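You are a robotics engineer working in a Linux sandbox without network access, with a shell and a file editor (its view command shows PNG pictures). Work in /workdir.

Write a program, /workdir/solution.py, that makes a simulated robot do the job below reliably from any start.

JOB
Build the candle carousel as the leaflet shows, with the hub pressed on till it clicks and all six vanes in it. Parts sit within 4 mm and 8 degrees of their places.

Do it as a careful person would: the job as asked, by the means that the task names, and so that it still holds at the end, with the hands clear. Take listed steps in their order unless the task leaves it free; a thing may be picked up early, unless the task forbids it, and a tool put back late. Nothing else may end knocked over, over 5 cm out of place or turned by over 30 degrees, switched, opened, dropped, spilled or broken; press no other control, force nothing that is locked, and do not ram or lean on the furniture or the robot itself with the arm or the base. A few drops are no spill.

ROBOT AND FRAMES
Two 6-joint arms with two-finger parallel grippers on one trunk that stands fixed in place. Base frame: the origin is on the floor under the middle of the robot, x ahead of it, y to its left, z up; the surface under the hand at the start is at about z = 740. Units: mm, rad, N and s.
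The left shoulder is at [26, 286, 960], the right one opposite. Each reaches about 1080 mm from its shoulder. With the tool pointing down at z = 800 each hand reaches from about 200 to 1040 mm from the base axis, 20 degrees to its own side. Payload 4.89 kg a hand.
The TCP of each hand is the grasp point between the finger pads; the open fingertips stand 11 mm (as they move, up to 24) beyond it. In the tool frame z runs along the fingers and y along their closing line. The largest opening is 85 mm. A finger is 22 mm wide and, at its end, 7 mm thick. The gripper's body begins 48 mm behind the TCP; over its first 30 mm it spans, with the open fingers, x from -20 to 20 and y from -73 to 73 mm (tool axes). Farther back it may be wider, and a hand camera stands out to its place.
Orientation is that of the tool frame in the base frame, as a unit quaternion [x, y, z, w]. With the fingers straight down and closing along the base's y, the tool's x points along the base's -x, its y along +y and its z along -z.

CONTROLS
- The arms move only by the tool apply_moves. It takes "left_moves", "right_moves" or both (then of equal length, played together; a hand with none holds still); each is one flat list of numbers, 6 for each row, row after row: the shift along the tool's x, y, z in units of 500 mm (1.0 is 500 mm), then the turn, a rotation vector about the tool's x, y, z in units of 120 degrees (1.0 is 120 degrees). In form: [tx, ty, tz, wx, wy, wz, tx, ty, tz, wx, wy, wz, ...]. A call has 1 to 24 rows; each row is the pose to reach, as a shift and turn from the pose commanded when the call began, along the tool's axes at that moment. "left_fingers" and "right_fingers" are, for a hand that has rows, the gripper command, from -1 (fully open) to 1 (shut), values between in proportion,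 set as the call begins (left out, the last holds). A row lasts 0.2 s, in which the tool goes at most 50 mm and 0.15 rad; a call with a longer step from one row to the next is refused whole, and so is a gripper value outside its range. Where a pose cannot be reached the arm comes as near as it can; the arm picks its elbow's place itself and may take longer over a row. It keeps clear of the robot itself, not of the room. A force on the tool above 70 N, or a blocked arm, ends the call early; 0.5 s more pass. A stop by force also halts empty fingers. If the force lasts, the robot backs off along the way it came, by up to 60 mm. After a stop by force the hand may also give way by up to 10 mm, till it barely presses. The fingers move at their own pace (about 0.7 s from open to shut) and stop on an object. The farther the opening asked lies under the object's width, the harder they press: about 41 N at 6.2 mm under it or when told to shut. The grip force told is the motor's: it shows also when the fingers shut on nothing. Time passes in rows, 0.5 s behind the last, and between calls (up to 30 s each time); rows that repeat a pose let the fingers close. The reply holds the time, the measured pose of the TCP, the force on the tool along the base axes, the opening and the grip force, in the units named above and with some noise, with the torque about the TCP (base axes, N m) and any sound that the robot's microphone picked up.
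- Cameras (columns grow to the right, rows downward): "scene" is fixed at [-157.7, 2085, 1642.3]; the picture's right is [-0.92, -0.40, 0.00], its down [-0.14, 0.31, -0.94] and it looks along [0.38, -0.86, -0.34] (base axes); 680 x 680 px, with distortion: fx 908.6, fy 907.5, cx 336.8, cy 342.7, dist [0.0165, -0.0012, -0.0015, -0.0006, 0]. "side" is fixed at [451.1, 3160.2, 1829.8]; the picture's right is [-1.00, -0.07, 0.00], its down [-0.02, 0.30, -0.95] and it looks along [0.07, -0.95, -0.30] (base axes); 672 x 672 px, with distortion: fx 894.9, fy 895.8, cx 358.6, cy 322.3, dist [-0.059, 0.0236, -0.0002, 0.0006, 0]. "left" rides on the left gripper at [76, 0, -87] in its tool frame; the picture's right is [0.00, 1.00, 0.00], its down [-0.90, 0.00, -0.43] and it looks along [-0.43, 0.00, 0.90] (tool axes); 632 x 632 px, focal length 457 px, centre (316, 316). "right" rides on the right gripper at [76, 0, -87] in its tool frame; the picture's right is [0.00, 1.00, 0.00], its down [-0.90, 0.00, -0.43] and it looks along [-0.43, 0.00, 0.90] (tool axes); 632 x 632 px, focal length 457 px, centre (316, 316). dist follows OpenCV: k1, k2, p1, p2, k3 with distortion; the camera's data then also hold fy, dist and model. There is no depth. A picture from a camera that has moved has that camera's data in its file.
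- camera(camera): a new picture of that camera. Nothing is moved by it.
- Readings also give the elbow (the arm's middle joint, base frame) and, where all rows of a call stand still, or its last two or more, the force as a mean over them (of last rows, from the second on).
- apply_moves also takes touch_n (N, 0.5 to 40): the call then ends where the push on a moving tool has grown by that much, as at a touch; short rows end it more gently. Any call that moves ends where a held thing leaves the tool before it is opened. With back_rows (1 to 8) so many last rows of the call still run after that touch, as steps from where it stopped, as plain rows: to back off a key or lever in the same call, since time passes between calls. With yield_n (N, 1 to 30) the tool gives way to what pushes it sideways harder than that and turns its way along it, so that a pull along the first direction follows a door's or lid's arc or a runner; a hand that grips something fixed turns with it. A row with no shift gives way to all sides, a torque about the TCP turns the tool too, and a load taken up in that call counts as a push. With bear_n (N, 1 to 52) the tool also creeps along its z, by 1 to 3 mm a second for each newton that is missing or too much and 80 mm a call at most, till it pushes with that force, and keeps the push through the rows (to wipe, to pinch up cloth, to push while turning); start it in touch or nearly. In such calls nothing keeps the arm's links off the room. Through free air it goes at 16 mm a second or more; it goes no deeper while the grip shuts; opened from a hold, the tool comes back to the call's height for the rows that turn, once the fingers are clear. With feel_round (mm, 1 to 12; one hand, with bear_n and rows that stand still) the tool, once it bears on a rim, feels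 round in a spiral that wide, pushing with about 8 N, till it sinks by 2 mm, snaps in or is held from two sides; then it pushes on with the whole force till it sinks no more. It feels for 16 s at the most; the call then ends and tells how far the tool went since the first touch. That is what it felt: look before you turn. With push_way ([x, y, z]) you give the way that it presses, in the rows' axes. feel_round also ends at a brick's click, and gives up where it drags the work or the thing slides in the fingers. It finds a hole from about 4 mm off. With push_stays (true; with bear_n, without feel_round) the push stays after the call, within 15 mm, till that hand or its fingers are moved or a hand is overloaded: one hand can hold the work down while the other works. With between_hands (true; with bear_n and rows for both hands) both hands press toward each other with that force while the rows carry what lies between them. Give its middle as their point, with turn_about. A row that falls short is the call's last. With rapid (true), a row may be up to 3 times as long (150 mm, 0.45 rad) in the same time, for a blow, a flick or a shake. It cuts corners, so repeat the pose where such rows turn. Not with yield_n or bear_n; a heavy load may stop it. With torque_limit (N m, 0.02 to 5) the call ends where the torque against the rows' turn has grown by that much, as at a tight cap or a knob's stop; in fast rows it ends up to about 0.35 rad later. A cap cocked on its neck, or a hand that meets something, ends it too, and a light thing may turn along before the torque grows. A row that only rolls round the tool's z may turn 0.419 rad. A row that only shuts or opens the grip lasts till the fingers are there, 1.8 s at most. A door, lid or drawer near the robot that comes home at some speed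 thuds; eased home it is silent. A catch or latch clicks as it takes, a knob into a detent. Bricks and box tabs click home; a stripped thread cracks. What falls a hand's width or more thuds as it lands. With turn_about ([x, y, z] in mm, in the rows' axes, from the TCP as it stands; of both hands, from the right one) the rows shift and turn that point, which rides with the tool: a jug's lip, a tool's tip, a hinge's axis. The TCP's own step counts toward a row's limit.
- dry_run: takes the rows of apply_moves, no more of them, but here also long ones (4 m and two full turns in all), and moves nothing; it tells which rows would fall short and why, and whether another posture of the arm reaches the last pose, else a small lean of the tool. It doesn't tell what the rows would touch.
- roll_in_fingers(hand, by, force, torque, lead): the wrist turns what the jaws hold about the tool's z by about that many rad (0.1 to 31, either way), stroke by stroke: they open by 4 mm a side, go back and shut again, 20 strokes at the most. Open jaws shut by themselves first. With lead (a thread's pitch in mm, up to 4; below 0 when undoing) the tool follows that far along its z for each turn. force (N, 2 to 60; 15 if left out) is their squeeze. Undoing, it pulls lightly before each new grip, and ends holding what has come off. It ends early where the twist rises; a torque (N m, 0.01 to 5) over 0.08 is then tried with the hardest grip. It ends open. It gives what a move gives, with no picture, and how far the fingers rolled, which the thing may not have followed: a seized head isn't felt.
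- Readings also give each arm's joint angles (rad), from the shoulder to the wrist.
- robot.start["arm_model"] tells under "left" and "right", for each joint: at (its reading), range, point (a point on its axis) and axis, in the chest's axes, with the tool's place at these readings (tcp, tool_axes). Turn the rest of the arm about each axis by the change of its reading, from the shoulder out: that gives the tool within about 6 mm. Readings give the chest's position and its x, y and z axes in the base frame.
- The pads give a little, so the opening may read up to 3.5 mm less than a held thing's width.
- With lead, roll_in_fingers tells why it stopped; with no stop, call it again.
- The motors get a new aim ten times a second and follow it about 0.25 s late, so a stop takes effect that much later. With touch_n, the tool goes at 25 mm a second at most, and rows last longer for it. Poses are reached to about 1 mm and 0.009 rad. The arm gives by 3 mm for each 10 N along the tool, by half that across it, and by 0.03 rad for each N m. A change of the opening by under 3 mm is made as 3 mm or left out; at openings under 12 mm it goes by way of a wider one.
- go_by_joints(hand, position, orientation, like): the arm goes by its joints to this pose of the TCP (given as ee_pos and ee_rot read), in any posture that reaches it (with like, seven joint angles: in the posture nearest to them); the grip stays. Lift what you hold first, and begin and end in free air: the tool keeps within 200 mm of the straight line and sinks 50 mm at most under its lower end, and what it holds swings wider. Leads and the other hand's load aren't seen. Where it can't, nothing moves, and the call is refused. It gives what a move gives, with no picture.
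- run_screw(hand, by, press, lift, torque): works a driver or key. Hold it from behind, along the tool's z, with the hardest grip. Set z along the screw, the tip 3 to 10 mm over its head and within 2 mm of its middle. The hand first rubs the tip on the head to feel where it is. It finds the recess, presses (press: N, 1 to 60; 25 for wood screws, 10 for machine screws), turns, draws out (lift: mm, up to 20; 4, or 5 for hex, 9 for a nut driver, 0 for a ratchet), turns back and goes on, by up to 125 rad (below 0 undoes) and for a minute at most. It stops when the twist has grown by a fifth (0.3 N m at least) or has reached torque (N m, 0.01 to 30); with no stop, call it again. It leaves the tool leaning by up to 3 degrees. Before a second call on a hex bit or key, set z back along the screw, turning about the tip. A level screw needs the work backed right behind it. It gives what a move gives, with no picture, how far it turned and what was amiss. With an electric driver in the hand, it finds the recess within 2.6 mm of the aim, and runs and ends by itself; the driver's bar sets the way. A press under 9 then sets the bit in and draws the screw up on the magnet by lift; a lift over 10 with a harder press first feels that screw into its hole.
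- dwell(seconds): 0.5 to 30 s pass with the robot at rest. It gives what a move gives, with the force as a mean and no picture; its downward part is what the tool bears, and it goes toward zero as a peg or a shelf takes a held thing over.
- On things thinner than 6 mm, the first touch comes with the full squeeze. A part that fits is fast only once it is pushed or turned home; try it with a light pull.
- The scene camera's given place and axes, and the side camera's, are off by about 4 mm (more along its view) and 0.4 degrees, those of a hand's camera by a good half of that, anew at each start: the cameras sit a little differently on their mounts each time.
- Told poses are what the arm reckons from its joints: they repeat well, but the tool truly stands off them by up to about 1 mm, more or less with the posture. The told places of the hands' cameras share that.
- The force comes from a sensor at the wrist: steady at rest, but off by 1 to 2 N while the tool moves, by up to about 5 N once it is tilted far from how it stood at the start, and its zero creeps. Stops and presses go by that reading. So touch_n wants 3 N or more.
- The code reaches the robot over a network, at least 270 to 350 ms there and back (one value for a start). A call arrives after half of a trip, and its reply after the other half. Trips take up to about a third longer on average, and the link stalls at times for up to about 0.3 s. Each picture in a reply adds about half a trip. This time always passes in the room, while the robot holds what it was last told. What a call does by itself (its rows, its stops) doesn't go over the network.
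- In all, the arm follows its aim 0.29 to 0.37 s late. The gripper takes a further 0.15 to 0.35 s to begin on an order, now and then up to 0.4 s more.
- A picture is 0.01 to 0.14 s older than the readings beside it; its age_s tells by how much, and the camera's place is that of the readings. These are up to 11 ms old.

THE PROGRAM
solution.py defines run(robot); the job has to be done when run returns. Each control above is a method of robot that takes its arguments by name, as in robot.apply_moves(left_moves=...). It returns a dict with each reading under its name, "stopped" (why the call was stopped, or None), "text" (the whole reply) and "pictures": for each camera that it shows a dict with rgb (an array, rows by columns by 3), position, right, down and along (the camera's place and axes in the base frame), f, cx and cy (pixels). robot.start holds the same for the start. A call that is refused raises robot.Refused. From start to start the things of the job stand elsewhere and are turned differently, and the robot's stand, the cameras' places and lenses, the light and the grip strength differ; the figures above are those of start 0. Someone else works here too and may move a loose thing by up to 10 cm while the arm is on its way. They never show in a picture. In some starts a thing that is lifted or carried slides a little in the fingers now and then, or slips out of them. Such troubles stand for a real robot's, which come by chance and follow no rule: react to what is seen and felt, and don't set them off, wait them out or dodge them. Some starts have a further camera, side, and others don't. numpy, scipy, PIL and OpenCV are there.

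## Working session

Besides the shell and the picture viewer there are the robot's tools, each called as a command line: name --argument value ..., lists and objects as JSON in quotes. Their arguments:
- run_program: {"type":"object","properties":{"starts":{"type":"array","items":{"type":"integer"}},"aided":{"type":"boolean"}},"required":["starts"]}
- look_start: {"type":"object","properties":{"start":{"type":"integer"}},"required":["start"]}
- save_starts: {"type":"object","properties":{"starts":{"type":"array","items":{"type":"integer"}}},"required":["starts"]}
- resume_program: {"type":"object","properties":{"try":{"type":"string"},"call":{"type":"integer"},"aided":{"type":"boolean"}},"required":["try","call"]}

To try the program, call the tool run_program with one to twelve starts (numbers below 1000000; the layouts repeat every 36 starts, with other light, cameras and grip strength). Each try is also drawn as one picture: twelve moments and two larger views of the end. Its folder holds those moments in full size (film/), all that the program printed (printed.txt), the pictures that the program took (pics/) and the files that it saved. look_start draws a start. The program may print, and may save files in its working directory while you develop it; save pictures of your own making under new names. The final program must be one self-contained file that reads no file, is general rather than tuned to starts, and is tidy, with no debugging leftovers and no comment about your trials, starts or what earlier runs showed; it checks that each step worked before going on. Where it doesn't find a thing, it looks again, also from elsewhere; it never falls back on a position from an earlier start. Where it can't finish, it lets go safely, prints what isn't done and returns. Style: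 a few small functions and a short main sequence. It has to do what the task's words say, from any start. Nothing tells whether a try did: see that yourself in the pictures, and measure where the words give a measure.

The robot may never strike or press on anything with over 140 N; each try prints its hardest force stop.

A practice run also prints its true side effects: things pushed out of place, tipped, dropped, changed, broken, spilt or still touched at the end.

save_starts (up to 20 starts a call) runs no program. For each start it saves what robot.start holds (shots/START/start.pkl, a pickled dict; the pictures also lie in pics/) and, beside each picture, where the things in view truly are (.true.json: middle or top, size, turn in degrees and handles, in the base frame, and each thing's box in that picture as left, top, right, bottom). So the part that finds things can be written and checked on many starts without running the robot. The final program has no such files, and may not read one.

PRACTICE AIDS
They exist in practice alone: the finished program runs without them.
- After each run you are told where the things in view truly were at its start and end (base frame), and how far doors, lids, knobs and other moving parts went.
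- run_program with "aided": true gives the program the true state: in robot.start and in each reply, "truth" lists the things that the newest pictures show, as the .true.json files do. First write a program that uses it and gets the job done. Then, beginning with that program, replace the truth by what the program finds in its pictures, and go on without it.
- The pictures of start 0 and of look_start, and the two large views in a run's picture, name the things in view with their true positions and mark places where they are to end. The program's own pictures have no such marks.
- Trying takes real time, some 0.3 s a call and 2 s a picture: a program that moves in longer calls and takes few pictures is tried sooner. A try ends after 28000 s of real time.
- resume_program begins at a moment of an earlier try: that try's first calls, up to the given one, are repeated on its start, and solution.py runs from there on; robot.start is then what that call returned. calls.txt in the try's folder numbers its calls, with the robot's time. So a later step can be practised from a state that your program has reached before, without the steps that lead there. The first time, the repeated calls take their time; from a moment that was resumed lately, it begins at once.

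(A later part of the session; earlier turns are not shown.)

```bash
cd /workdir && cat src/c_vision.py src/d_search.py
```

```text
# ---------------------------------------------------------------- seeing

class Thing:
    """Something on the table as last seen. It rides along with its holder: another thing, or a hand."""

    def __init__(self, kind, at, shape=None):
        self.kind, self.shape, self.holder, self.local, self.done = kind, shape or SHAPES[kind], None, at, False

    @property
    def at(self):
        return self.holder.at @ self.local if self.holder else self.local

    @at.setter
    def at(self, at):
        self.local = inv(self.holder.at) @ at if self.holder else at

    @property
    def centre(self):
        return apply(self.at, self.shape.centre)

    @property
    def points(self):
        return apply(self.at, self.shape.points)

    def distance(self, points):
        return self.shape.distance(apply(inv(self.at), points))

    def pass_to(self, holder):
        at, self.holder = self.at, holder
        self.at = at


class View:
    """A picture of a hand's camera."""

    def __init__(self, picture, hand):
        self.hand, self.rgb, self.gap = hand, picture["rgb"], round(hand.gap)
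        self.told = pose(picture["position"], np.c_[picture["right"], picture["down"], picture["along"]])
        self.focal, self.middle = picture["f"], np.array([picture["cx"], picture["cy"]]) - 0.5
        mix = np.float32([[0.33, 0.33, 0.33], [0.9, -0.9, 0], [0.3, 0.3, -0.6]])
        self.channels = cv2.GaussianBlur(cv2.transform(self.rgb.astype(np.float32), mix), (0, 0), 0.7)
        self.labels = label_colours(self.rgb)
        self.labels[self.silhouette(Thing("fingers", self.told @ inv(MOUNT), gripper(self.gap)))] = UNKNOWN

    @property
    def camera(self):
        return self.told @ self.hand.mount_error

    @property
    def matrix(self):
        lens = np.array([[self.focal, 0, self.middle[0]], [0, self.focal, self.middle[1]], [0, 0, 1]])
        return lens @ inv(self.camera)[:3]

    def project(self, points):
        matrix = self.matrix
        scaled = points @ matrix[:, :3].T + matrix[:, 3]
        return scaled[..., :2] / np.maximum(scaled[..., 2:], 1)

    def silhouette(self, thing):
        mask = np.zeros(self.rgb.shape[:2], np.uint8)
        for solid in thing.shape.solids:
            corners = apply(thing.at, solid.corners)
            if apply(inv(self.camera), corners)[:, 2].min() > 1:
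                cv2.fillConvexPoly(mask, cv2.convexHull(self.project(corners).round().astype(np.int32)), 1)
        return cv2.dilate(mask, np.ones((5, 5))) > 0

    def label_at(self, points):
        pixels = self.project(points).round().astype(int)
        inside = ((pixels > 3) & (pixels < np.array(self.labels.shape[::-1]) - 4)).all(1)
        return np.where(inside, self.labels[pixels[:, 1] * inside, pixels[:, 0] * inside], UNKNOWN)

    def sees(self, points, things, itself=None):
        """Which of the points are in the picture and hidden neither by the fingers nor by the things."""
        seen, eye = self.label_at(points) != UNKNOWN, self.camera[:3, 3]
        for thing in things:
            i, back = np.flatnonzero(seen), inv(thing.at)
            seen[i] = ~hidden(thing.shape, apply(back, eye), apply(back, points[i]), thing is itself)
        return seen


def label_colours(rgb):
    """The number of the nearest colour for each pixel, after balancing the picture on the green of the table."""
    red, green, blue = np.log(cv2.pyrDown(rgb).reshape(-1, 3).T + np.float32(4))
    tones = np.c_[red - green, blue - green, (red + green + blue) / 3]
    table = tones[(abs(red + blue - 2 * green + 0.38) < 0.15) & (abs(red - blue - 0.05) < 0.25) & (green > 4)]
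    tones -= np.median(np.vstack([table[::10], np.tile([-0.14, -0.22, 4.75], (50, 1))]), axis=0)
    weights = np.float32([1, 1, 0.13])
    shades = np.vstack(list(SHADES.values()), dtype=np.float32) * weights
    nearest = np.argmax((tones * weights) @ shades.T - (shades ** 2).sum(1) / 2, axis=1)
    labels = np.repeat(np.arange(UNKNOWN, dtype=np.uint8), [len(each) for each in SHADES.values()])[nearest]
    return cv2.resize(labels.reshape((len(rgb) + 1) // 2, -1), rgb.shape[1::-1], interpolation=cv2.INTER_NEAREST)


def passes(rays, centre, radius):
    """Which rays from the origin come within the radius of the centre."""
    t = np.clip(rays @ centre / (rays * rays).sum(1), 0, 1)
    return norm(rays * t[:, None] - centre, axis=1) < radius


def hidden(shape, eye, points, own):
    """Which points the shape hides from the eye; its own points count as hidden only from well inside it."""
    rays, result = points - eye, np.zeros(len(points), bool)
    if not passes(rays, shape.centre - eye, shape.radius + 1).any():
        return result
    for planes, _, centre, radius in shape.solids:
        i = np.flatnonzero(passes(rays, centre - eye, radius + 1) & ~result)
        height = planes[:, :3] @ eye + planes[:, 3] + (0.2 if own else -0.3)
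        rate = rays[i] @ planes[:, :3].T + 1e-9
        t = -height / rate
        result[i] = np.where(rate < 0, t, 0).max(1) < np.minimum(np.where(rate > 0, t, 1).min(1), 0.995)
    return result


def outline(thing, view, others, most=260):
    """Points and directions, in the thing's frame, of its visible creases and silhouette."""
    edges = thing.shape.edges
    toward = unit(apply(inv(thing.at), view.camera[:3, 3]) - edges[:, :3])
    first, second = (edges[:, 6:9] * toward).sum(1), (edges[:, 9:] * toward).sum(1)
    crease = (edges[:, 6:9] * edges[:, 9:]).sum(1) < 0.5
    edges = edges[(first * second < 0) | (crease & (first > 0))][:3 * most]
    edges = edges[view.sees(apply(thing.at, edges[:, :3]), others + [thing], thing)][:most]
    return edges[:, :3], edges[:, 3:6]


def edge_peaks(view, pixels, normals, reach, count=4):
    """Offsets and strengths of the clearest edges that cross each normal within reach."""
    steps = np.arange(-reach - 1.5, reach + 1.6, 0.5)
    along = normals[:, ::-1] * [1, -1]
    profile = 0
    for side in (-1.5, 0, 1.5):
        grid = ((pixels + side * along)[:, None] + normals[:, None] * steps[:, None]).astype(np.float32)
        profile = profile + cv2.remap(view.channels, grid, None, cv2.INTER_CUBIC, borderMode=cv2.BORDER_REPLICATE) / 3
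    slope = norm(profile[:, 4:] - profile[:, :-4], axis=2)
    before, peak, after = slope[:, :-2], slope[:, 1:-1], slope[:, 2:]
    offsets = steps[3:-3] + 0.25 * (before - after) / np.minimum(before - 2 * peak + after, -1e-6)
    contrast = peak / (profile[:, 3:-3, 0] + 30)
    strong = np.clip(3 * peak / (cv2.dilate(peak, np.ones((1, 15))) + 1e-6) - 1, 0, 1)
    strength = np.where((peak > before) & (peak >= after), strong * contrast ** 2 / (contrast ** 2 + 0.07 ** 2), 0)
    best = np.argsort(-strength, axis=1)[:, :count]
    return np.clip(np.take_along_axis(offsets, best, 1), -reach, reach), np.take_along_axis(strength, best, 1)


def measure(thing, view, edges, frame, reach):
    """Edge peaks beside the outline, and how it moves with a twist of the thing in the frame or of the camera."""
    points = apply(thing.at, edges[0])
    pixels, camera = view.project(points), view.camera
    along = unit(view.project(points + 0.1 * edges[1] @ thing.at[:3, :3].T) - pixels)
    normals = along[:, ::-1] * [1, -1]
    local = apply(inv(camera), points)
    pull = np.c_[normals, -(normals * local[:, :2]).sum(1) / local[:, 2]] * view.focal / local[:, 2:]
    inside = pull @ camera[:3, :3].T @ frame[:3, :3]
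    by_thing = np.c_[inside, np.cross(apply(inv(frame), points), inside)]
    return (*edge_peaks(view, pixels, normals, reach), by_thing, -np.c_[pull, np.cross(local, pull)])


def solve(offsets, strengths, jacobian, spread, done, reach, noise=1.5):
    """The step that best lays an outline on the edge peaks; `done` was already stepped away from the prior."""
    def kernel(steps, width):
        return strengths * np.exp(-0.5 * ((offsets - (steps @ jacobian.T)[..., None]) / width) ** 2)

    information = jacobian.T @ jacobian / len(jacobian) / (reach / 2.5) ** 2 + np.diag(spread ** -2.0)
    steps = random.multivariate_normal(np.zeros(len(spread)), inv(information), 300 if reach > 5 else 1)
    steps[0] = 0
    steps = steps[np.argsort(-kernel(steps, max(reach / 6, 1)).max(2).sum(1))[:5]]
    for width in np.geomspace(max(reach / 4, 1.2), 0.7, 8):
        weights = kernel(steps, width)
        weights /= weights.sum(2, keepdims=True) + 0.15
        scale = (noise * width / 0.7) ** -2
        steps = np.array([np.linalg.solve(scale * (jacobian.T * w.sum(1)) @ jacobian + np.diag(spread ** -2.0),
                                          scale * jacobian.T @ (w * offsets).sum(1) - done / spread ** 2)
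                          for w in weights])
    merits = kernel(steps, 0.9).max(2).sum(1) - 2 * (((steps + done) / spread) ** 2).sum(1)
    best = np.argmax(merits)
    return steps[best], kernel(steps[best], 0.9).max(1)


def fit(thing, views, others, spread, frame=None, reach=12):
    """Moves the thing onto its edges, within the spread (mm and degrees, in the frame). Returns the share matched."""
    spread, done, matched = np.r_[spread[:3], np.radians(spread[3:])], np.zeros(6), np.zeros(1)
    frame = pose(thing.centre) if frame is None else frame
    for reach in (reach, 4, 3):
        outlines = [(view, outline(thing, view, others)) for view in views]
        data = [measure(thing, view, edges, frame, reach) for view, edges in outlines if len(edges[0]) > 8]
        if not data:
            return 0.0
        offsets, strengths, jacobian, _ = map(np.vstack, zip(*data))
        step, matched = solve(offsets, strengths, jacobian, spread, done, reach)
        thing.at, done = frame @ twist(step) @ inv(frame) @ thing.at, done + step
    return matched.mean()


def colour_share(thing, views, others, unseen=np.zeros(2)):
    """The share of the thing's visible skin that has its colours in the pictures; `unseen` counts in with it."""
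    skin = thing.shape.skin[:240]
    points, normals, hits = apply(thing.at, skin[:, :3]), skin[:, 3:6] @ thing.at[:3, :3].T, [unseen]
    for view in views:
        i = np.flatnonzero((unit(view.camera[:3, 3] - points) * normals).sum(1) > 0.4)
        i = i[view.sees(points[i], others + [thing], thing)]
        hits.append(view.label_at(points[i]) == skin[i, 6])
    return np.concatenate(hits).mean()


def calibrate(hands, things, views):
    """Finds how each camera sits on its hand, together with the places of flat things that several views show."""
    spread = np.r_[np.tile([2.5, 2.5, 2.5, 0.005, 0.005, 0.005], len(hands)), np.tile([5, 5, 0.1], len(things))]
    done = np.zeros(len(spread))
    for reach in (14, 10, 6, 4, 3):
        data = []
        for (k, thing), view in itertools.product(enumerate(things), views):
            edges = outline(thing, view, [other for other in things if other is not thing], 120)
            if len(edges[0]) > 8:
                offsets, strengths, by_thing, by_camera = measure(thing, view, edges, pose(thing.centre), reach)
                jacobian = np.zeros((len(offsets), len(spread)))
                jacobian[:, 6 * hands.index(view.hand) + np.arange(6)] = by_camera
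                jacobian[:, 6 * len(hands) + 3 * k + np.arange(3)] = by_thing[:, [0, 1, 5]]
                data.append((offsets, strengths, jacobian))
        step, matched = solve(*map(np.vstack, zip(*data)), spread, done, reach)
        for hand, change in zip(hands, step[:6 * len(hands)].reshape(-1, 6)):
            hand.mount_error = hand.mount_error @ twist(change)
        for thing, (x, y, yaw) in zip(things, step[6 * len(hands):].reshape(-1, 3)):
            thing.at = pose(thing.centre) @ twist([x, y, 0, 0, 0, yaw]) @ pose(-thing.centre) @ thing.at
        done += step
    return matched.mean()


# ---------------------------------------------------------------- searching

CELL, STENCIL_TOP = 4.0, 100
WHOLE_TABLE, FAR_SIDE = ((340, -700), (1130, 720)), ((850, -400), (1150, 400))
# How many there are, the least match that counts as seen, the turn after which one looks the same, the roll and
# pitch in which it can rest if it is not upright, and the heights over the table at which it can rest.
Kind = collections.namedtuple("Kind", "count least period rests floors", defaults=[(), (0,)])
LYING = [(0, 90)]
KINDS = {
    "leaflet": Kind(1, 0.1, 360), "base": Kind(1, 0.18, 90), "rack": Kind(1, 0.18, 180), "tray": Kind(1, 0.18, 180),
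    "yoke": Kind(1, 0.22, 90), "turntable": Kind(1, 0.4, 120, [(0, 25), (0, 110)], (0, 8)),
    "block": Kind(1, 0.4, 90), "hub": Kind(1, 0.4, 60), "candle": Kind(4, 0.4, 1, LYING),
    "post": Kind(4, 0.28, 1, LYING), "snowman": Kind(1, 0.28, 1, LYING), "tree": Kind(2, 0.28, 1, LYING),
    "vane": Kind(6, 0.4, 360, [(-81, -5), (92, -6), (-44, 8), (0, 7), (124, 0), (163, 0)], (0, 11)),
}
LOOK_ALIKES = {"base": around(8, 0)[:2], "turntable": around(18, 0)[:6], "hub": around(18, 0)[:3],
               "vane": [np.eye(4), shift(z=12) @ turn("x", 180)]}
HIGH_FLOORS = (12, 25, 38, 51)
SLOTS = {"candle": ("rack", [shift(z=6) @ at for at in RACK_SLOTS]),
         "post": ("rack", [shift(z=8) @ at for at in RACK_SLOTS]),
         "vane": ("tray", [shift(z=22) @ at @ turn("x", -3) for at in TRAY_SLOTS])}
# What each part goes into, its seats there, and how far it sinks from the first possible touch.
SEATS = {
    "turntable": ("base", [shift(z=16)], 20),
    "snowman": ("turntable", [shift(z=28.5) @ at for at in POCKETS], 6),
    "tree": ("turntable", [shift(z=28.5) @ at for at in POCKETS], 6),
    "candle": ("base", [shift(z=29.7) @ at for at in CUPS], 14.3),
    "post": ("base", [shift(z=14) @ at for at in POST_HOLES], 14),
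    "yoke": ("base", [shift(z=143) @ turn("z", 45)], 45),
    "hub": ("turntable", [shift(z=158)], 16),
    "vane": ("hub", [shift(z=18) @ at for at in SOCKETS], 14),
}


def stances(kind):
    """The poses in which a thing of this kind can rest on the floor z = 0, its centre over the origin."""
    shape = SHAPES[kind]
    for roll, pitch in [(0, 0)] * (kind != "vane") + list(KINDS[kind].rests):
        at = turn("y", pitch) @ turn("x", roll)
        at = shift(*-apply(at, shape.centre)[:2], -apply(at, shape.corners)[:, 2].min()) @ at
        span = 40 if kind == "leaflet" else 360 if roll or pitch else KINDS[kind].period
        yield at, np.arange(-span / 2, span / 2, min(15, 450 / shape.radius))


def stencil(shape, at):
    """Points on a resting shape that vote for their colour, and points around it that vote against it."""
    points = np.c_[apply(at, shape.points), shape.colours][shape.skin[:, 3:6] @ at[2, :3] > -0.3]
    low = points[points[:, 2] < STENCIL_TOP]
    beside = mixed(np.vstack([low[:400] + [x, y, 0, 0] for x, y in circle(9, 12)]))
    on, off = low[:90], beside[cKDTree(points[:, :2]).query(beside[:, :2])[0] > 5][:60]
    votes = np.vstack([on, off])
    return votes[:, :3], votes[:, 3].astype(int), np.repeat([1 / len(on), -1 / len(off)], [len(on), len(off)])


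def unexplained(view, things):
    """The view's colours, unknown wherever they belong to one of the things."""
    labels = view.labels.copy()
    for thing in things:
        own = np.isin(np.arange(UNKNOWN + 1), thing.shape.colours) | (thing.kind == "leaflet")
        labels[view.silhouette(thing) & own[labels]] = UNKNOWN
    return labels


def colour_volume(views, things, corner, size, colours):
    """For each colour and each cell of a box, the share of the views that show this colour there."""
    volume, known = np.zeros((len(colours), *size), np.float32), np.full(size, 0.4, np.float32)
    for view in views:
        labels, matrix = unexplained(view, things), view.matrix @ pose(corner, CELL * np.eye(3))
        layers = np.dstack([cv2.warpPerspective(
            labels, np.c_[matrix[:, 1], matrix[:, 0], matrix[:, 3] + z * matrix[:, 2]], (size[1], size[0]),
            flags=cv2.INTER_NEAREST | cv2.WARP_INVERSE_MAP, borderValue=UNKNOWN) for z in range(size[2])])
        known += layers != UNKNOWN
        volume += layers == colours[:, None, None, None]
    return volume / known


def guesses(kind, views, things, area, floors):
    """Likely poses of a thing of this kind, with its centre in the area (two corners); the likeliest first."""
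    shape, found = SHAPES[kind], []
    rests = [(shift(z=floor) @ at, yaws) for at, yaws in stances(kind) for floor in floors]
    border, colours = int(shape.radius / CELL) + 5, np.unique(shape.colours)
    corner = np.r_[np.array(area[0]) - border * CELL, TABLE]
    height = min(max(apply(at, shape.corners)[:, 2].max() for at, _ in rests), STENCIL_TOP)
    size = np.r_[np.subtract(area[1], area[0]) / CELL + 2 * border, height / CELL + 2].astype(int)
    volume = colour_volume(views, things, corner, size, colours)
    for at, yaws in rests:
        points, own, weights = stencil(shape, at)
        own = np.searchsorted(colours, own)
        main = np.bincount(own).argmax()
        layer = cv2.blur(volume[main, :, :, int(np.median(points[own == main, 2]) / CELL)], (3, 3))
        near = cv2.dilate(layer, np.ones((3, 3)), iterations=1 + int(norm(points[own == main, :2].mean(0)) / CELL))
        cells = np.argwhere(near[border:-border, border:-border] > 0.15) + border
        steps = np.array([apply(turn("z", yaw), points) / CELL for yaw in yaws]).round().astype(int)
        offsets = ((own * size[0] + steps[..., 0]) * size[1] + steps[..., 1]) * size[2] + steps[..., 2]
        starts = cells @ [size[1] * size[2], size[2]]
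        scores = np.array([volume.ravel()[starts[:, None] + each] @ weights for each in offsets])
        for _ in range(3 * scores.any()):
            i, j = np.unravel_index(scores.argmax(), scores.shape)
            found.append((scores[i, j], pose(corner + np.r_[cells[j], 0] * CELL) @ turn("z", yaws[i]) @ at))
            scores[np.ix_(abs((yaws - yaws[i] + 180) % 360 - 180) < 50, norm(cells - cells[j], axis=1) < 8)] = 0
    return [at for score, at in sorted(found, key=lambda each: -each[0]) if score > 0.15]


def best_views(thing, views, count=5):
    points = apply(thing.at, thing.shape.points[:40])
    return sorted(views, key=lambda view: -(view.label_at(points) != UNKNOWN).mean()
                  / norm(view.camera[:3, 3] - thing.centre))[:count]


def put_on_table(thing):
    """Sets a thing that is about on the table exactly on it, and upright if it is nearly so."""
    at = thing.at
    if angle(at[:3, 2], UP) < 3:
        at = pose(thing.centre) @ turn("z", heading(at[:, 0])) @ pose(-thing.shape.centre)
    height = apply(at, thing.shape.corners)[:, 2].min() - TABLE
    if abs(height) < 2.5:
        thing.at = shift(z=-height) @ at


def settle(thing, views, others, spread, frame=None, reach=12):
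    """Fits the thing to the views, and tells whether edges and colours then agree well enough."""
    views = best_views(thing, views)
    if not thing.holder:
        put_on_table(thing)
    thing.match = fit(thing, views, others, spread, frame, reach) * colour_share(thing, views, others)
    return thing.match >= KINDS[thing.kind].least


def refit(thing, poses, views, others, spread, frame=None, enough=1.0):
    """Fits the thing from each of the poses in turn, till it matches well enough, and keeps the best fit."""
    fits = []
    for thing.at in poses:
        settle(thing, views, others, spread, frame, max(12, 2.4 * spread[0]))
        fits.append((thing.match, thing.at))
        if thing.match > enough:
            break
    thing.match, thing.at = max(fits, key=lambda each: each[0], default=(0, thing.at))
    return thing.match >= KINDS[thing.kind].least


def search(kind, views, things, area, floors):
    """The best fitting thing of this kind that isn't among the things yet, or None."""
    thing = Thing(kind, np.eye(4))
    slack, lean = max(5, thing.shape.radius / 14), 6 if KINDS[kind].rests else 0.2
    refit(thing, guesses(kind, views, things, area, floors)[:6], views, things, (slack, slack, lean, lean, lean, 8))
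    if thing.match and kind in LOOK_ALIKES:
        twins = [Thing(kind, thing.at @ at) for at in LOOK_ALIKES[kind]]
        sunk = [sum((other.distance(twin.points[:300]) < -2).sum() for other in things) for twin in twins]
        poses = [twin.at for twin, count in zip(twins, sunk) if count < min(sunk) + 4]
        refit(thing, poses, views, things, (3, 3, lean, lean, lean, 10))
    put_on_table(thing)
    return thing if thing.match >= KINDS[kind].least else None


def of_kind(things, *kinds):
    return [thing for thing in things if thing.kind in kinds]


def lacking(kind, things):
    return KINDS[kind].count - len(of_kind(things, kind))


def riders(holder, things):
    """The things in or on the holder, and those on them."""
    return [rider for thing in things if thing.holder is holder for rider in [thing] + riders(thing, things)]


def fill_slots(kind, name, slots, views, things):
    """Adds the parts of this kind that show in the free slots of the named holder."""
    for holder, slot in itertools.product(of_kind(things, name), slots):
        thing = Thing(kind, holder.at @ slot)
        poses = [thing.at @ at for at in LOOK_ALIKES[kind]] if kind in ("turntable", "hub") else [thing.at]
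        free = lacking(kind, things) and all(offset(thing.at, other.at) > 10 for other in things)
        if free and refit(thing, poses, views, things, (1, 1, 0.5, 1.5, 1.5, 2 * len(poses))):
            thing.pass_to(holder)
            things.append(thing)


def take_stock(kinds, views, things, area=WHOLE_TABLE):
    """Adds to the things what is still missing of these kinds and shows in the views."""
    for kind in kinds:
        for name, slots, *_ in (table[kind] for table in (SLOTS, SEATS) if kind in table):
            fill_slots(kind, name, slots, views, things)
        for floors in [KINDS[kind].floors] + [HIGH_FLOORS] * (kind in SEATS):
            while lacking(kind, things) and (thing := search(kind, views, things, area, floors)):
                things.append(thing)


def follow_spin(turntable, views, things):
    """Turns the turntable, which spins freely, to where the things on it show in the views."""
    skin = np.vstack([np.c_[apply(inv(turntable.at), thing.points[:100]), thing.shape.colours[:100]]
                      for thing in [turntable] + riders(turntable, things)])
    turntable.at = max((turntable.at @ turn("z", yaw) for yaw in range(0, 360, 2)),
                       key=lambda at: sum((view.label_at(apply(at, skin[:, :3])) == skin[:, 3]).sum() for view in views))


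def is_there(thing, views, things):
    """Whether a thing still shows where it was. A part that was put in counts as there while it is hidden."""
    others = [other for other in things if other is not thing]
    if thing.kind == "turntable" and thing.done and riders(thing, things):
        follow_spin(thing, views, things)
    if thing.done:
        return colour_share(thing, best_views(thing, views), others, np.ones(20)) > 0.35
    return thing.kind == "leaflet" or settle(thing, views, others, (3, 3, 0.7, 1, 1, 4))
```

```bash
cd /workdir && cat src/a_geom.py src/e_robot.py; cat wrap.py dev_solution.py build.sh ed.py
```

```text
"""Builds the candle carousel: turntable, figures, candles, posts, yoke, hub and vanes.

The parts are found by colour and fitted by their edges in the hand cameras. Each one is gripped in a way that
suits both where it lies and where it goes, measured again in the fingers, lowered by touch and then checked.
Lengths are in mm, forces in N; poses are 4 x 4 matrices in the robot's base frame.
"""
import collections
import contextlib
import functools
import itertools
import re

import cv2
import numpy as np
from scipy.spatial import ConvexHull, cKDTree
from scipy.spatial.transform import Rotation

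TABLE = 740.0
UP = np.array([0.0, 0.0, 1.0])
SIDES = ("left", "right")
inv, norm = np.linalg.inv, np.linalg.norm
random = np.random.default_rng(0)


# ---------------------------------------------------------------- poses

def pose(position=(0, 0, 0), axes=np.eye(3)):
    matrix = np.eye(4)
    matrix[:3, :3], matrix[:3, 3] = axes, position
    return matrix


def shift(x=0.0, y=0.0, z=0.0):
    return pose((x, y, z))


def turn(axis, degrees):
    i, j = {"x": (1, 2), "y": (2, 0), "z": (0, 1)}[axis]
    matrix, cos, sin = np.eye(4), np.cos(np.radians(degrees)), np.sin(np.radians(degrees))
    matrix[i, i], matrix[i, j], matrix[j, i], matrix[j, j] = cos, -sin, sin, cos
    return matrix


def twist(step):
    """The pose of a shift followed by a rotation vector."""
    return pose(step[:3], Rotation.from_rotvec(step[3:]).as_matrix())


def untwist(matrix):
    return np.r_[matrix[:3, 3], Rotation.from_matrix(matrix[:3, :3]).as_rotvec()]


def apply(matrix, points):
    return np.asarray(points) @ matrix[:3, :3].T + matrix[:3, 3]


def unit(vectors):
    return vectors / (norm(vectors, axis=-1, keepdims=True) + 1e-9)


def offset(a, b):
    """How far apart two poses are."""
    return norm((a - b)[:3, 3])


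def heading(vector):
    return np.degrees(np.arctan2(vector[1], vector[0]))


def angle(a, b):
    return np.degrees(np.arccos(np.clip(unit(a) @ unit(b), -1, 1)))


def around(count, radius, first=0.0):
    """Poses evenly spread on a circle, their x axes pointing outward."""
    return [turn("z", first + 360 * i / count) @ shift(radius) for i in range(count)]


# ---------------------------------------------------------------- the arms

DOWN = turn("y", 180)
PAN_AXIS = np.array([60.0, -420, 960])
LOWEST, HIGHEST = np.array([[-100, -60, 14, -75, -65, -170, 35], [100, 105, 158, 75, 65, 170, 235]])


class Trouble(Exception):
    """A step went otherwise than planned."""


class Hand:
    """An arm with its gripper and camera. The left arm is the right one mirrored.

    A posture holds, in degrees: pan, shoulder, elbow, the tool's lean in and out of the arm's plane, and its roll.
    """

    def __init__(self, side):
        self.side, self.mirror = side, np.diag([1.0, -1 if side == "left" else 1, 1, 1])
        self.mount_error, self.load, self.load_gap = np.eye(4), None, 0

    def read(self, reply):
        self.at = pose(reply[self.side + "_ee_pos"], Rotation.from_quat(reply[self.side + "_ee_rot"]).as_matrix())
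        self.gap = reply[self.side + "_finger_gap"]

    @property
    def body(self):
        return [Thing("hand", self.at, shape) for shape in (gripper(round(self.gap)), HOUSING)]

    def downward(self, x, outward, z, yaw=0):
        """The pose with the fingers down, that far out on the hand's own side."""
        return self.mirror @ shift(x, -outward, z) @ turn("z", yaw) @ DOWN @ self.mirror

    def posture(self, at):
        at = self.mirror @ at @ self.mirror
        x, y, z = at[:3, 3] - 242 * at[:3, 2] - PAN_AXIS
        radius = np.sqrt(max(x * x + y * y - 134 ** 2, 1))
        pan = np.degrees(np.arctan2(y, x) - np.arctan2(134, radius))
        axes = (turn("z", -pan) @ at)[:3, :3]
        lean = np.arctan2(-axes[0, 2], -axes[2, 2])
        out, up = radius - 100 * np.cos(lean), z + 100 * np.sin(lean)
        elbow = np.arccos(min(max((out ** 2 + up ** 2 - 425 ** 2 - 392 ** 2) / (2 * 425 * 392), -1), 1))
        shoulder = np.arctan2(out, up) - np.arctan2(392 * np.sin(elbow), 425 + 392 * np.cos(elbow))
        forward = np.array([np.cos(lean), 0, -np.sin(lean)]) @ axes
        aside, roll = np.arctan2(axes[1, 2], norm(axes[::2, 2])), np.arctan2(forward[1], -forward[0])
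        return np.append(pan, np.degrees([shoulder, elbow, lean, aside, roll]))

    def chain(self, posture):
        """The poses of the elbow, the three wrist joints and the tool."""
        pan, shoulder, elbow, lean, aside, roll = posture
        links = [pose(PAN_AXIS) @ turn("z", pan) @ turn("y", shoulder) @ shift(z=425), turn("y", elbow) @ shift(z=392),
                 shift(y=134), turn("y", lean - shoulder - elbow) @ shift(100),
                 turn("x", aside) @ DOWN @ turn("z", roll) @ shift(z=242)]
        return self.mirror @ np.array(list(itertools.accumulate(links, np.matmul))) @ self.mirror

    def climb(self, at, height, aside=0):
        """Two lists of tool poses that lead up to the height: straight while the arm reaches, then aside and drawn in."""
        rises = np.linspace(max(height - at[2, 3], 0), 0, 16)
        top = next((shift(z=z) @ at for z in rises if slack(self.posture(shift(z=z) @ at)) > 0), at)
        if top[2, 3] > height - 1:
            return line(at, top), [top]
        steps = [self.posture(top), [aside, 0, 0, 0, 0, 0], [0, (top[2, 3] - height) / 13, 0, 0, 0, 0]]
        return line(at, top), [top] + self.sweep(np.cumsum(steps, axis=0))

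    def sweep(self, postures):
        """Tool poses a row apart while the joints go through the postures; it pauses at each of them."""
        poses = []
        for start, end in zip(postures, postures[1:]):
            rough = [self.chain(posture)[-1] for posture in np.linspace(start, end, 6)]
            count = int(5 * max(map(rows_between, rough, rough[1:])) + 0.99)
            poses += [self.chain(posture)[-1] for posture in np.linspace(start, end, count + 1)[1:]]
            poses += poses[-1:] * (count > 0)
        return poses or [self.chain(postures[-1])[-1]]


def slack(posture):
    """How many degrees the posture stays within the limits of the joints."""
    angles = np.append(posture, posture[1] + posture[2] - posture[3])
    return min((angles - LOWEST).min(), (HIGHEST - angles).min())


def rows_between(start, end, step=45):
    move = untwist(inv(start) @ end)
    return max(norm(move[:3]) / step, norm(move[3:]) / 0.135)


def line(start, end, step=45):
    """Tool poses a row apart on the straight way to the end."""
    count, move = int(rows_between(start, end, step)) + 1, untwist(inv(start) @ end)
    return [start @ twist(move * (i + 1) / count) for i in range(count)]


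class Bench:
    """The robot, and what it knows of the things on the table."""

    def __init__(self, robot):
        self.robot, self.hands, self.things, self.clicked = robot, [Hand(side) for side in SIDES], [], False
        self.read(robot.start)

    def read(self, reply):
        self.reply = reply
        self.clicked |= bool(re.search("heard:.*(snap|click)", reply.get("text", "")))
        for hand in self.hands:
            hand.read(reply)

    def other(self, hand):
        return self.hands[hand is self.hands[0]]

    def around(self, hand, *but):
        """What can be in the way of a hand or of its camera."""
        return [thing for thing in self.things if thing not in but] + self.other(hand).body

    def play(self, paths, gap=None, **options):
        """Runs the hands along their paths together. Returns why it was stopped, or None."""
        done, count, stopped = 0, max(map(len, paths.values())), None
        while done < count and not stopped:
            moves = np.array([[untwist(inv(hand.at) @ at) for at in (path + path[-1:] * count)[done:count][:24]]
                              for hand, path in paths.items()])
            turns = norm(np.diff(moves[:, :, 3:], axis=1), axis=2).max(0)
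            rows = 1 + np.argmax(np.append(turns, 1) > 0.147)
            for hand, move in zip(paths, moves / np.repeat([500, np.radians(120)], 3)):
                options[hand.side + "_moves"] = move[:rows].ravel().tolist()
                if gap is not None:
                    options[hand.side + "_fingers"] = float(np.clip(1 - 2 * gap / 85, -1, 1))
            self.read(self.robot.apply_moves(**options))
            done, stopped = done + rows, self.reply["stopped"]
            if stopped and "touch_n" not in options:
                self.read(self.robot.dwell(seconds=1))
            self.check_loads()
        return stopped

    def check_loads(self):
        for hand in self.hands:
            if hand.load and hand.gap < 0.4 * hand.load_gap:
                lost, hand.load = hand.load, None
                self.things.remove(lost)
                raise Trouble(f"the {lost.kind} slipped out of the fingers")

    def move(self, hand, goal, gap=None, step=45, **options):
        """Goes straight to the goal."""
        return self.play({hand: line(hand.at, goal, step)}, gap, **options)

    def look(self, hand):
        view = View(self.robot.camera(camera=hand.side)["pictures"][hand.side], hand)
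        hand.at = view.told @ inv(MOUNT)
        return view


"""Development wrapper: logs, overlays, checkpoints."""
import os,sys,pickle,time,glob,json,traceback
G={}
exec(open('/workdir/dev.py').read(),G)
np=G['np'];show=G['show'];inv=G['inv'];untwist=G['untwist']
S=dict(calls=0,clock=0,n=0,bench=None,drawn=[])
OPT=json.load(open('/workdir/opt.json')) if os.path.exists('/workdir/opt.json') else {}
F=open('log.txt','w') if os.path.basename(os.getcwd())!='workdir' else sys.stdout
def log(*a): print(f"[{S['calls']} {S['clock']:.0f}s]",*a,file=F,flush=True)
def fmt(v,n=1): return '('+' '.join(f'{x:.{n}f}' for x in v)+')'
class Proxy:
    def __init__(s,r): s.r=r;s.start=r.start;s.Refused=r.Refused
    def __getattr__(s,name):
        f=getattr(s.r,name)
        def call(**k):
            r=f(**k);S['calls']+=1;S['clock']=r.get('clock',S['clock'])
            if name!='camera':
                sides=[x for x in ('left','right') if x+'_moves' in k]
                o={a:(round(b,2) if isinstance(b,float) else b) for a,b in k.items() if not a.endswith('moves') and a!='push_way'}
                extra=[l for l in r['text'].split('\n') if not l.startswith(('left_','right_','clock','chest','time','stops so far','head pan')) and 'joints allow' not in l]
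                log('  ',name if name!='apply_moves' else 'mv',''.join(x[0] for x in sides),len(k[sides[0]+'_moves'])//6 if sides else '',o or '',*[fmt(r[x+'_ee_pos'])+' F'+fmt(r[x+'_force'])+f" gap {r[x+'_finger_gap']}" for x in sides[:1]],'STOP' if r['stopped'] else '',' | '.join(extra).replace('the force on the tool changed by as much as was asked; the commanded pose now lies on the row\'s line, as far along as the tool got','touch')[:400])
            return r
        return call
def hook(name,before=None,after=None):
    f=G[name]
    def g(*a,**k):
        x=before(*a,**k) if before else None
        r=f(*a,**k)
        if after: after(r,x,*a,**k)
        return r
    G[name]=g
def settled(r,old,thing,views,others,spread,frame=None,reach=12):
    if len(views)>2 or S.get('quiet'): return
    fr=G['pose'](thing.centre) if frame is None else frame
    d=untwist(inv(fr)@thing.at@inv(old)@fr)*[1,1,1,57.3,57.3,57.3]
    S['n']+=1
    log(f"  fit#{S['n']}",thing.kind,f'{thing.match:.2f}','' if r else 'LOW','d',fmt(d),'at',fmt(show(thing.at)))
    if OPT.get('draw',1):
        try: G['cv2'].imwrite(f"fit{S['n']:03d}.jpg",G['draw'](views[0],[thing],1.0,others=others+[thing],box=(0,0,632,632))[:,:,::-1])
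        except Exception as e: log('draw',e)
_co=G['check_on']
def check_on(b,t,view,spread,frame=None):
    old=t.at.copy();S['quiet']=1
    try: _co(b,t,view,spread,frame)
    finally: S['quiet']=0;settled(t.match>G['KINDS'][t.kind].least,old,t,[view],b.around(view.hand,t),spread,frame)
G['check_on']=check_on
_ml=G['measure_load']
def measure_load(b,view):
    p=view.hand.load;old=p.at.copy();S['quiet']=1;t0=time.process_time()
    try: _ml(b,view)
    finally:
        S['quiet']=0;o=b.around(view.hand,p);keep=p.at.copy()
        p.match=G['fit'](p,[view],o,(.01,.01,.01,.01,.01,.01),reach=3)*G['colour_share'](p,[view],o);p.at=keep
        settled(p.match>.3,old,p,[view],o,None,view.hand.at@G['shift'](z=14))
G['measure_load']=measure_load
def dump(b):
    T=b.things;ix=lambda h:None if h is None else T.index(h) if h in T else h.side if hasattr(h,'side') else None
    return dict(things=[(t.kind,t.local if ix(t.holder) is not None else t.at,ix(t.holder),t.done) for t in T],mounts=[h.mount_error for h in b.hands],clicked=b.clicked)
def restore(b,d):
    b.things[:]=[G['Thing'](k,l) for k,l,h,done in d['things']]
    for t,(k,l,h,done) in zip(b.things,d['things']): t.holder=None if h is None else b.things[h];t.done=done
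    for h,m in zip(b.hands,d['mounts']): h.mount_error=m
    b.clicked=d.get('clicked',any(t.kind=='hub' and t.done for t in b.things))
def checkpoint(b,kinds,*a):
    S['bench']=b;log('== install',kinds);pickle.dump(dump(b),open(f"state{S['calls']+S.get('base',0)}.pkl",'wb'))
    if kinds[0]==OPT.get('stop'): raise SystemExit
hook('install',checkpoint)
def planned(r,t0,part,*a):
    gn=lambda g:f"w{g.width} {fmt(show(g.tool),0)}"
    log('plan',part.kind,fmt(show(part.at)),f'{time.process_time()-t0:.1f}s',*([f"{x.hand.side} {gn(x.grip)} cost {x.cost:.1f};" for x in r[:2]] if r else ['NONE']))
hook('plan_direct',lambda *a:time.process_time(),planned);hook('plan_hand_over',lambda *a:time.process_time(),planned)
def bearings(r,x,b,*a): log('found',len(b.things),'done',sum(t.done for t in b.things),[(t.kind,fmt(show(t.at),0),round(t.match,2)) for t in b.things if x and not any(t is u for u in x)],[k for k in G['KINDS'] if len(G['of_kind'](b.things,k))<G['KINDS'][k].count],*[fmt(untwist(h.mount_error)*[1,1,1,1e3,1e3,1e3]) for h in b.hands])
hook('look_around',lambda b,*a:list(b.things),bearings)
def surveyed(views,x,b,v):
    pickle.dump((dump(b),[(u.hand.side,dict(rgb=u.rgb,position=u.told[:3,3],right=u.told[:3,0],down=u.told[:3,1],along=u.told[:3,2],f=u.focal,cx=u.middle[0]+.5,cy=u.middle[1]+.5),u.gap) for u in views]),open(f"survey{S['calls']+S.get('base',0)}.pkl",'wb'))
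hook('survey',None,surveyed)
hook('turn_hub',lambda b,v,r,d:log('== turn',d,r.hand.side))
_play=G['Bench'].play
def play(b,paths,*a,**k):
    r=_play(b,paths,*a,**k)
    if len(paths)==1 and not r:
        (h,p),=paths.items();log('     err',fmt((h.at-p[-1])[:3,3],2),fmt(untwist(h.at@inv(p[-1]))[3:]*57.3,2))
    return r
G['Bench'].play=play
_T=G['Trouble'].__init__
def trouble(s,*a):
    Exception.__init__(s,*a);log('TROUBLE',*a);S['troubles']=S.get('troubles',0)+1
    if S['troubles']>OPT.get('troubles',99): print('TROUBLE',*a);raise SystemExit
G['Trouble'].__init__=trouble
def run(robot):
    t0=time.time()
    if OPT.get('resume'):
        robot.start=robot.dwell(seconds=0.5)
        S['base']=int(OPT['resume'].split('state')[1][:-4])+1
        la=G['look_around'];G['look_around']=lambda b,v:la(b,v) if v else restore(b,pickle.load(open(OPT['resume'],'rb')))
    try: G['run'](Proxy(robot))
    except SystemExit: pass
    except G['Trouble'] as e: print('TROUBLE',e)
    except Exception: log(traceback.format_exc());print(traceback.format_exc()[-600:])
    b=S['bench']
    if b: print('done',sum(t.done for t in b.things),'real',round(time.time()-t0))
import sys; sys.path.insert(0,'/workdir')
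from wrap import run
#!/bin/sh
cd /workdir && cat src/[a-z]_*.py | python3 -c "import sys; print(sys.stdin.read().rstrip())" > ${1:-solution.py}
def sub(f,a,b):
    f=f if '.' in f else __import__('glob').glob(f'/workdir/src/{f}_*.py')[0]
    s=open(f).read();assert s.count(a)==1,(f,a,s.count(a));open(f,'w').write(s.replace(a,b))
def between(f,a,b,new):
    f=f if '.' in f else __import__('glob').glob(f'/workdir/src/{f}_*.py')[0]
    s=open(f).read();i=s.index(a);j=s.index(b,i) if b else len(s);open(f,'w').write(s[:i]+new+s[j:])
```

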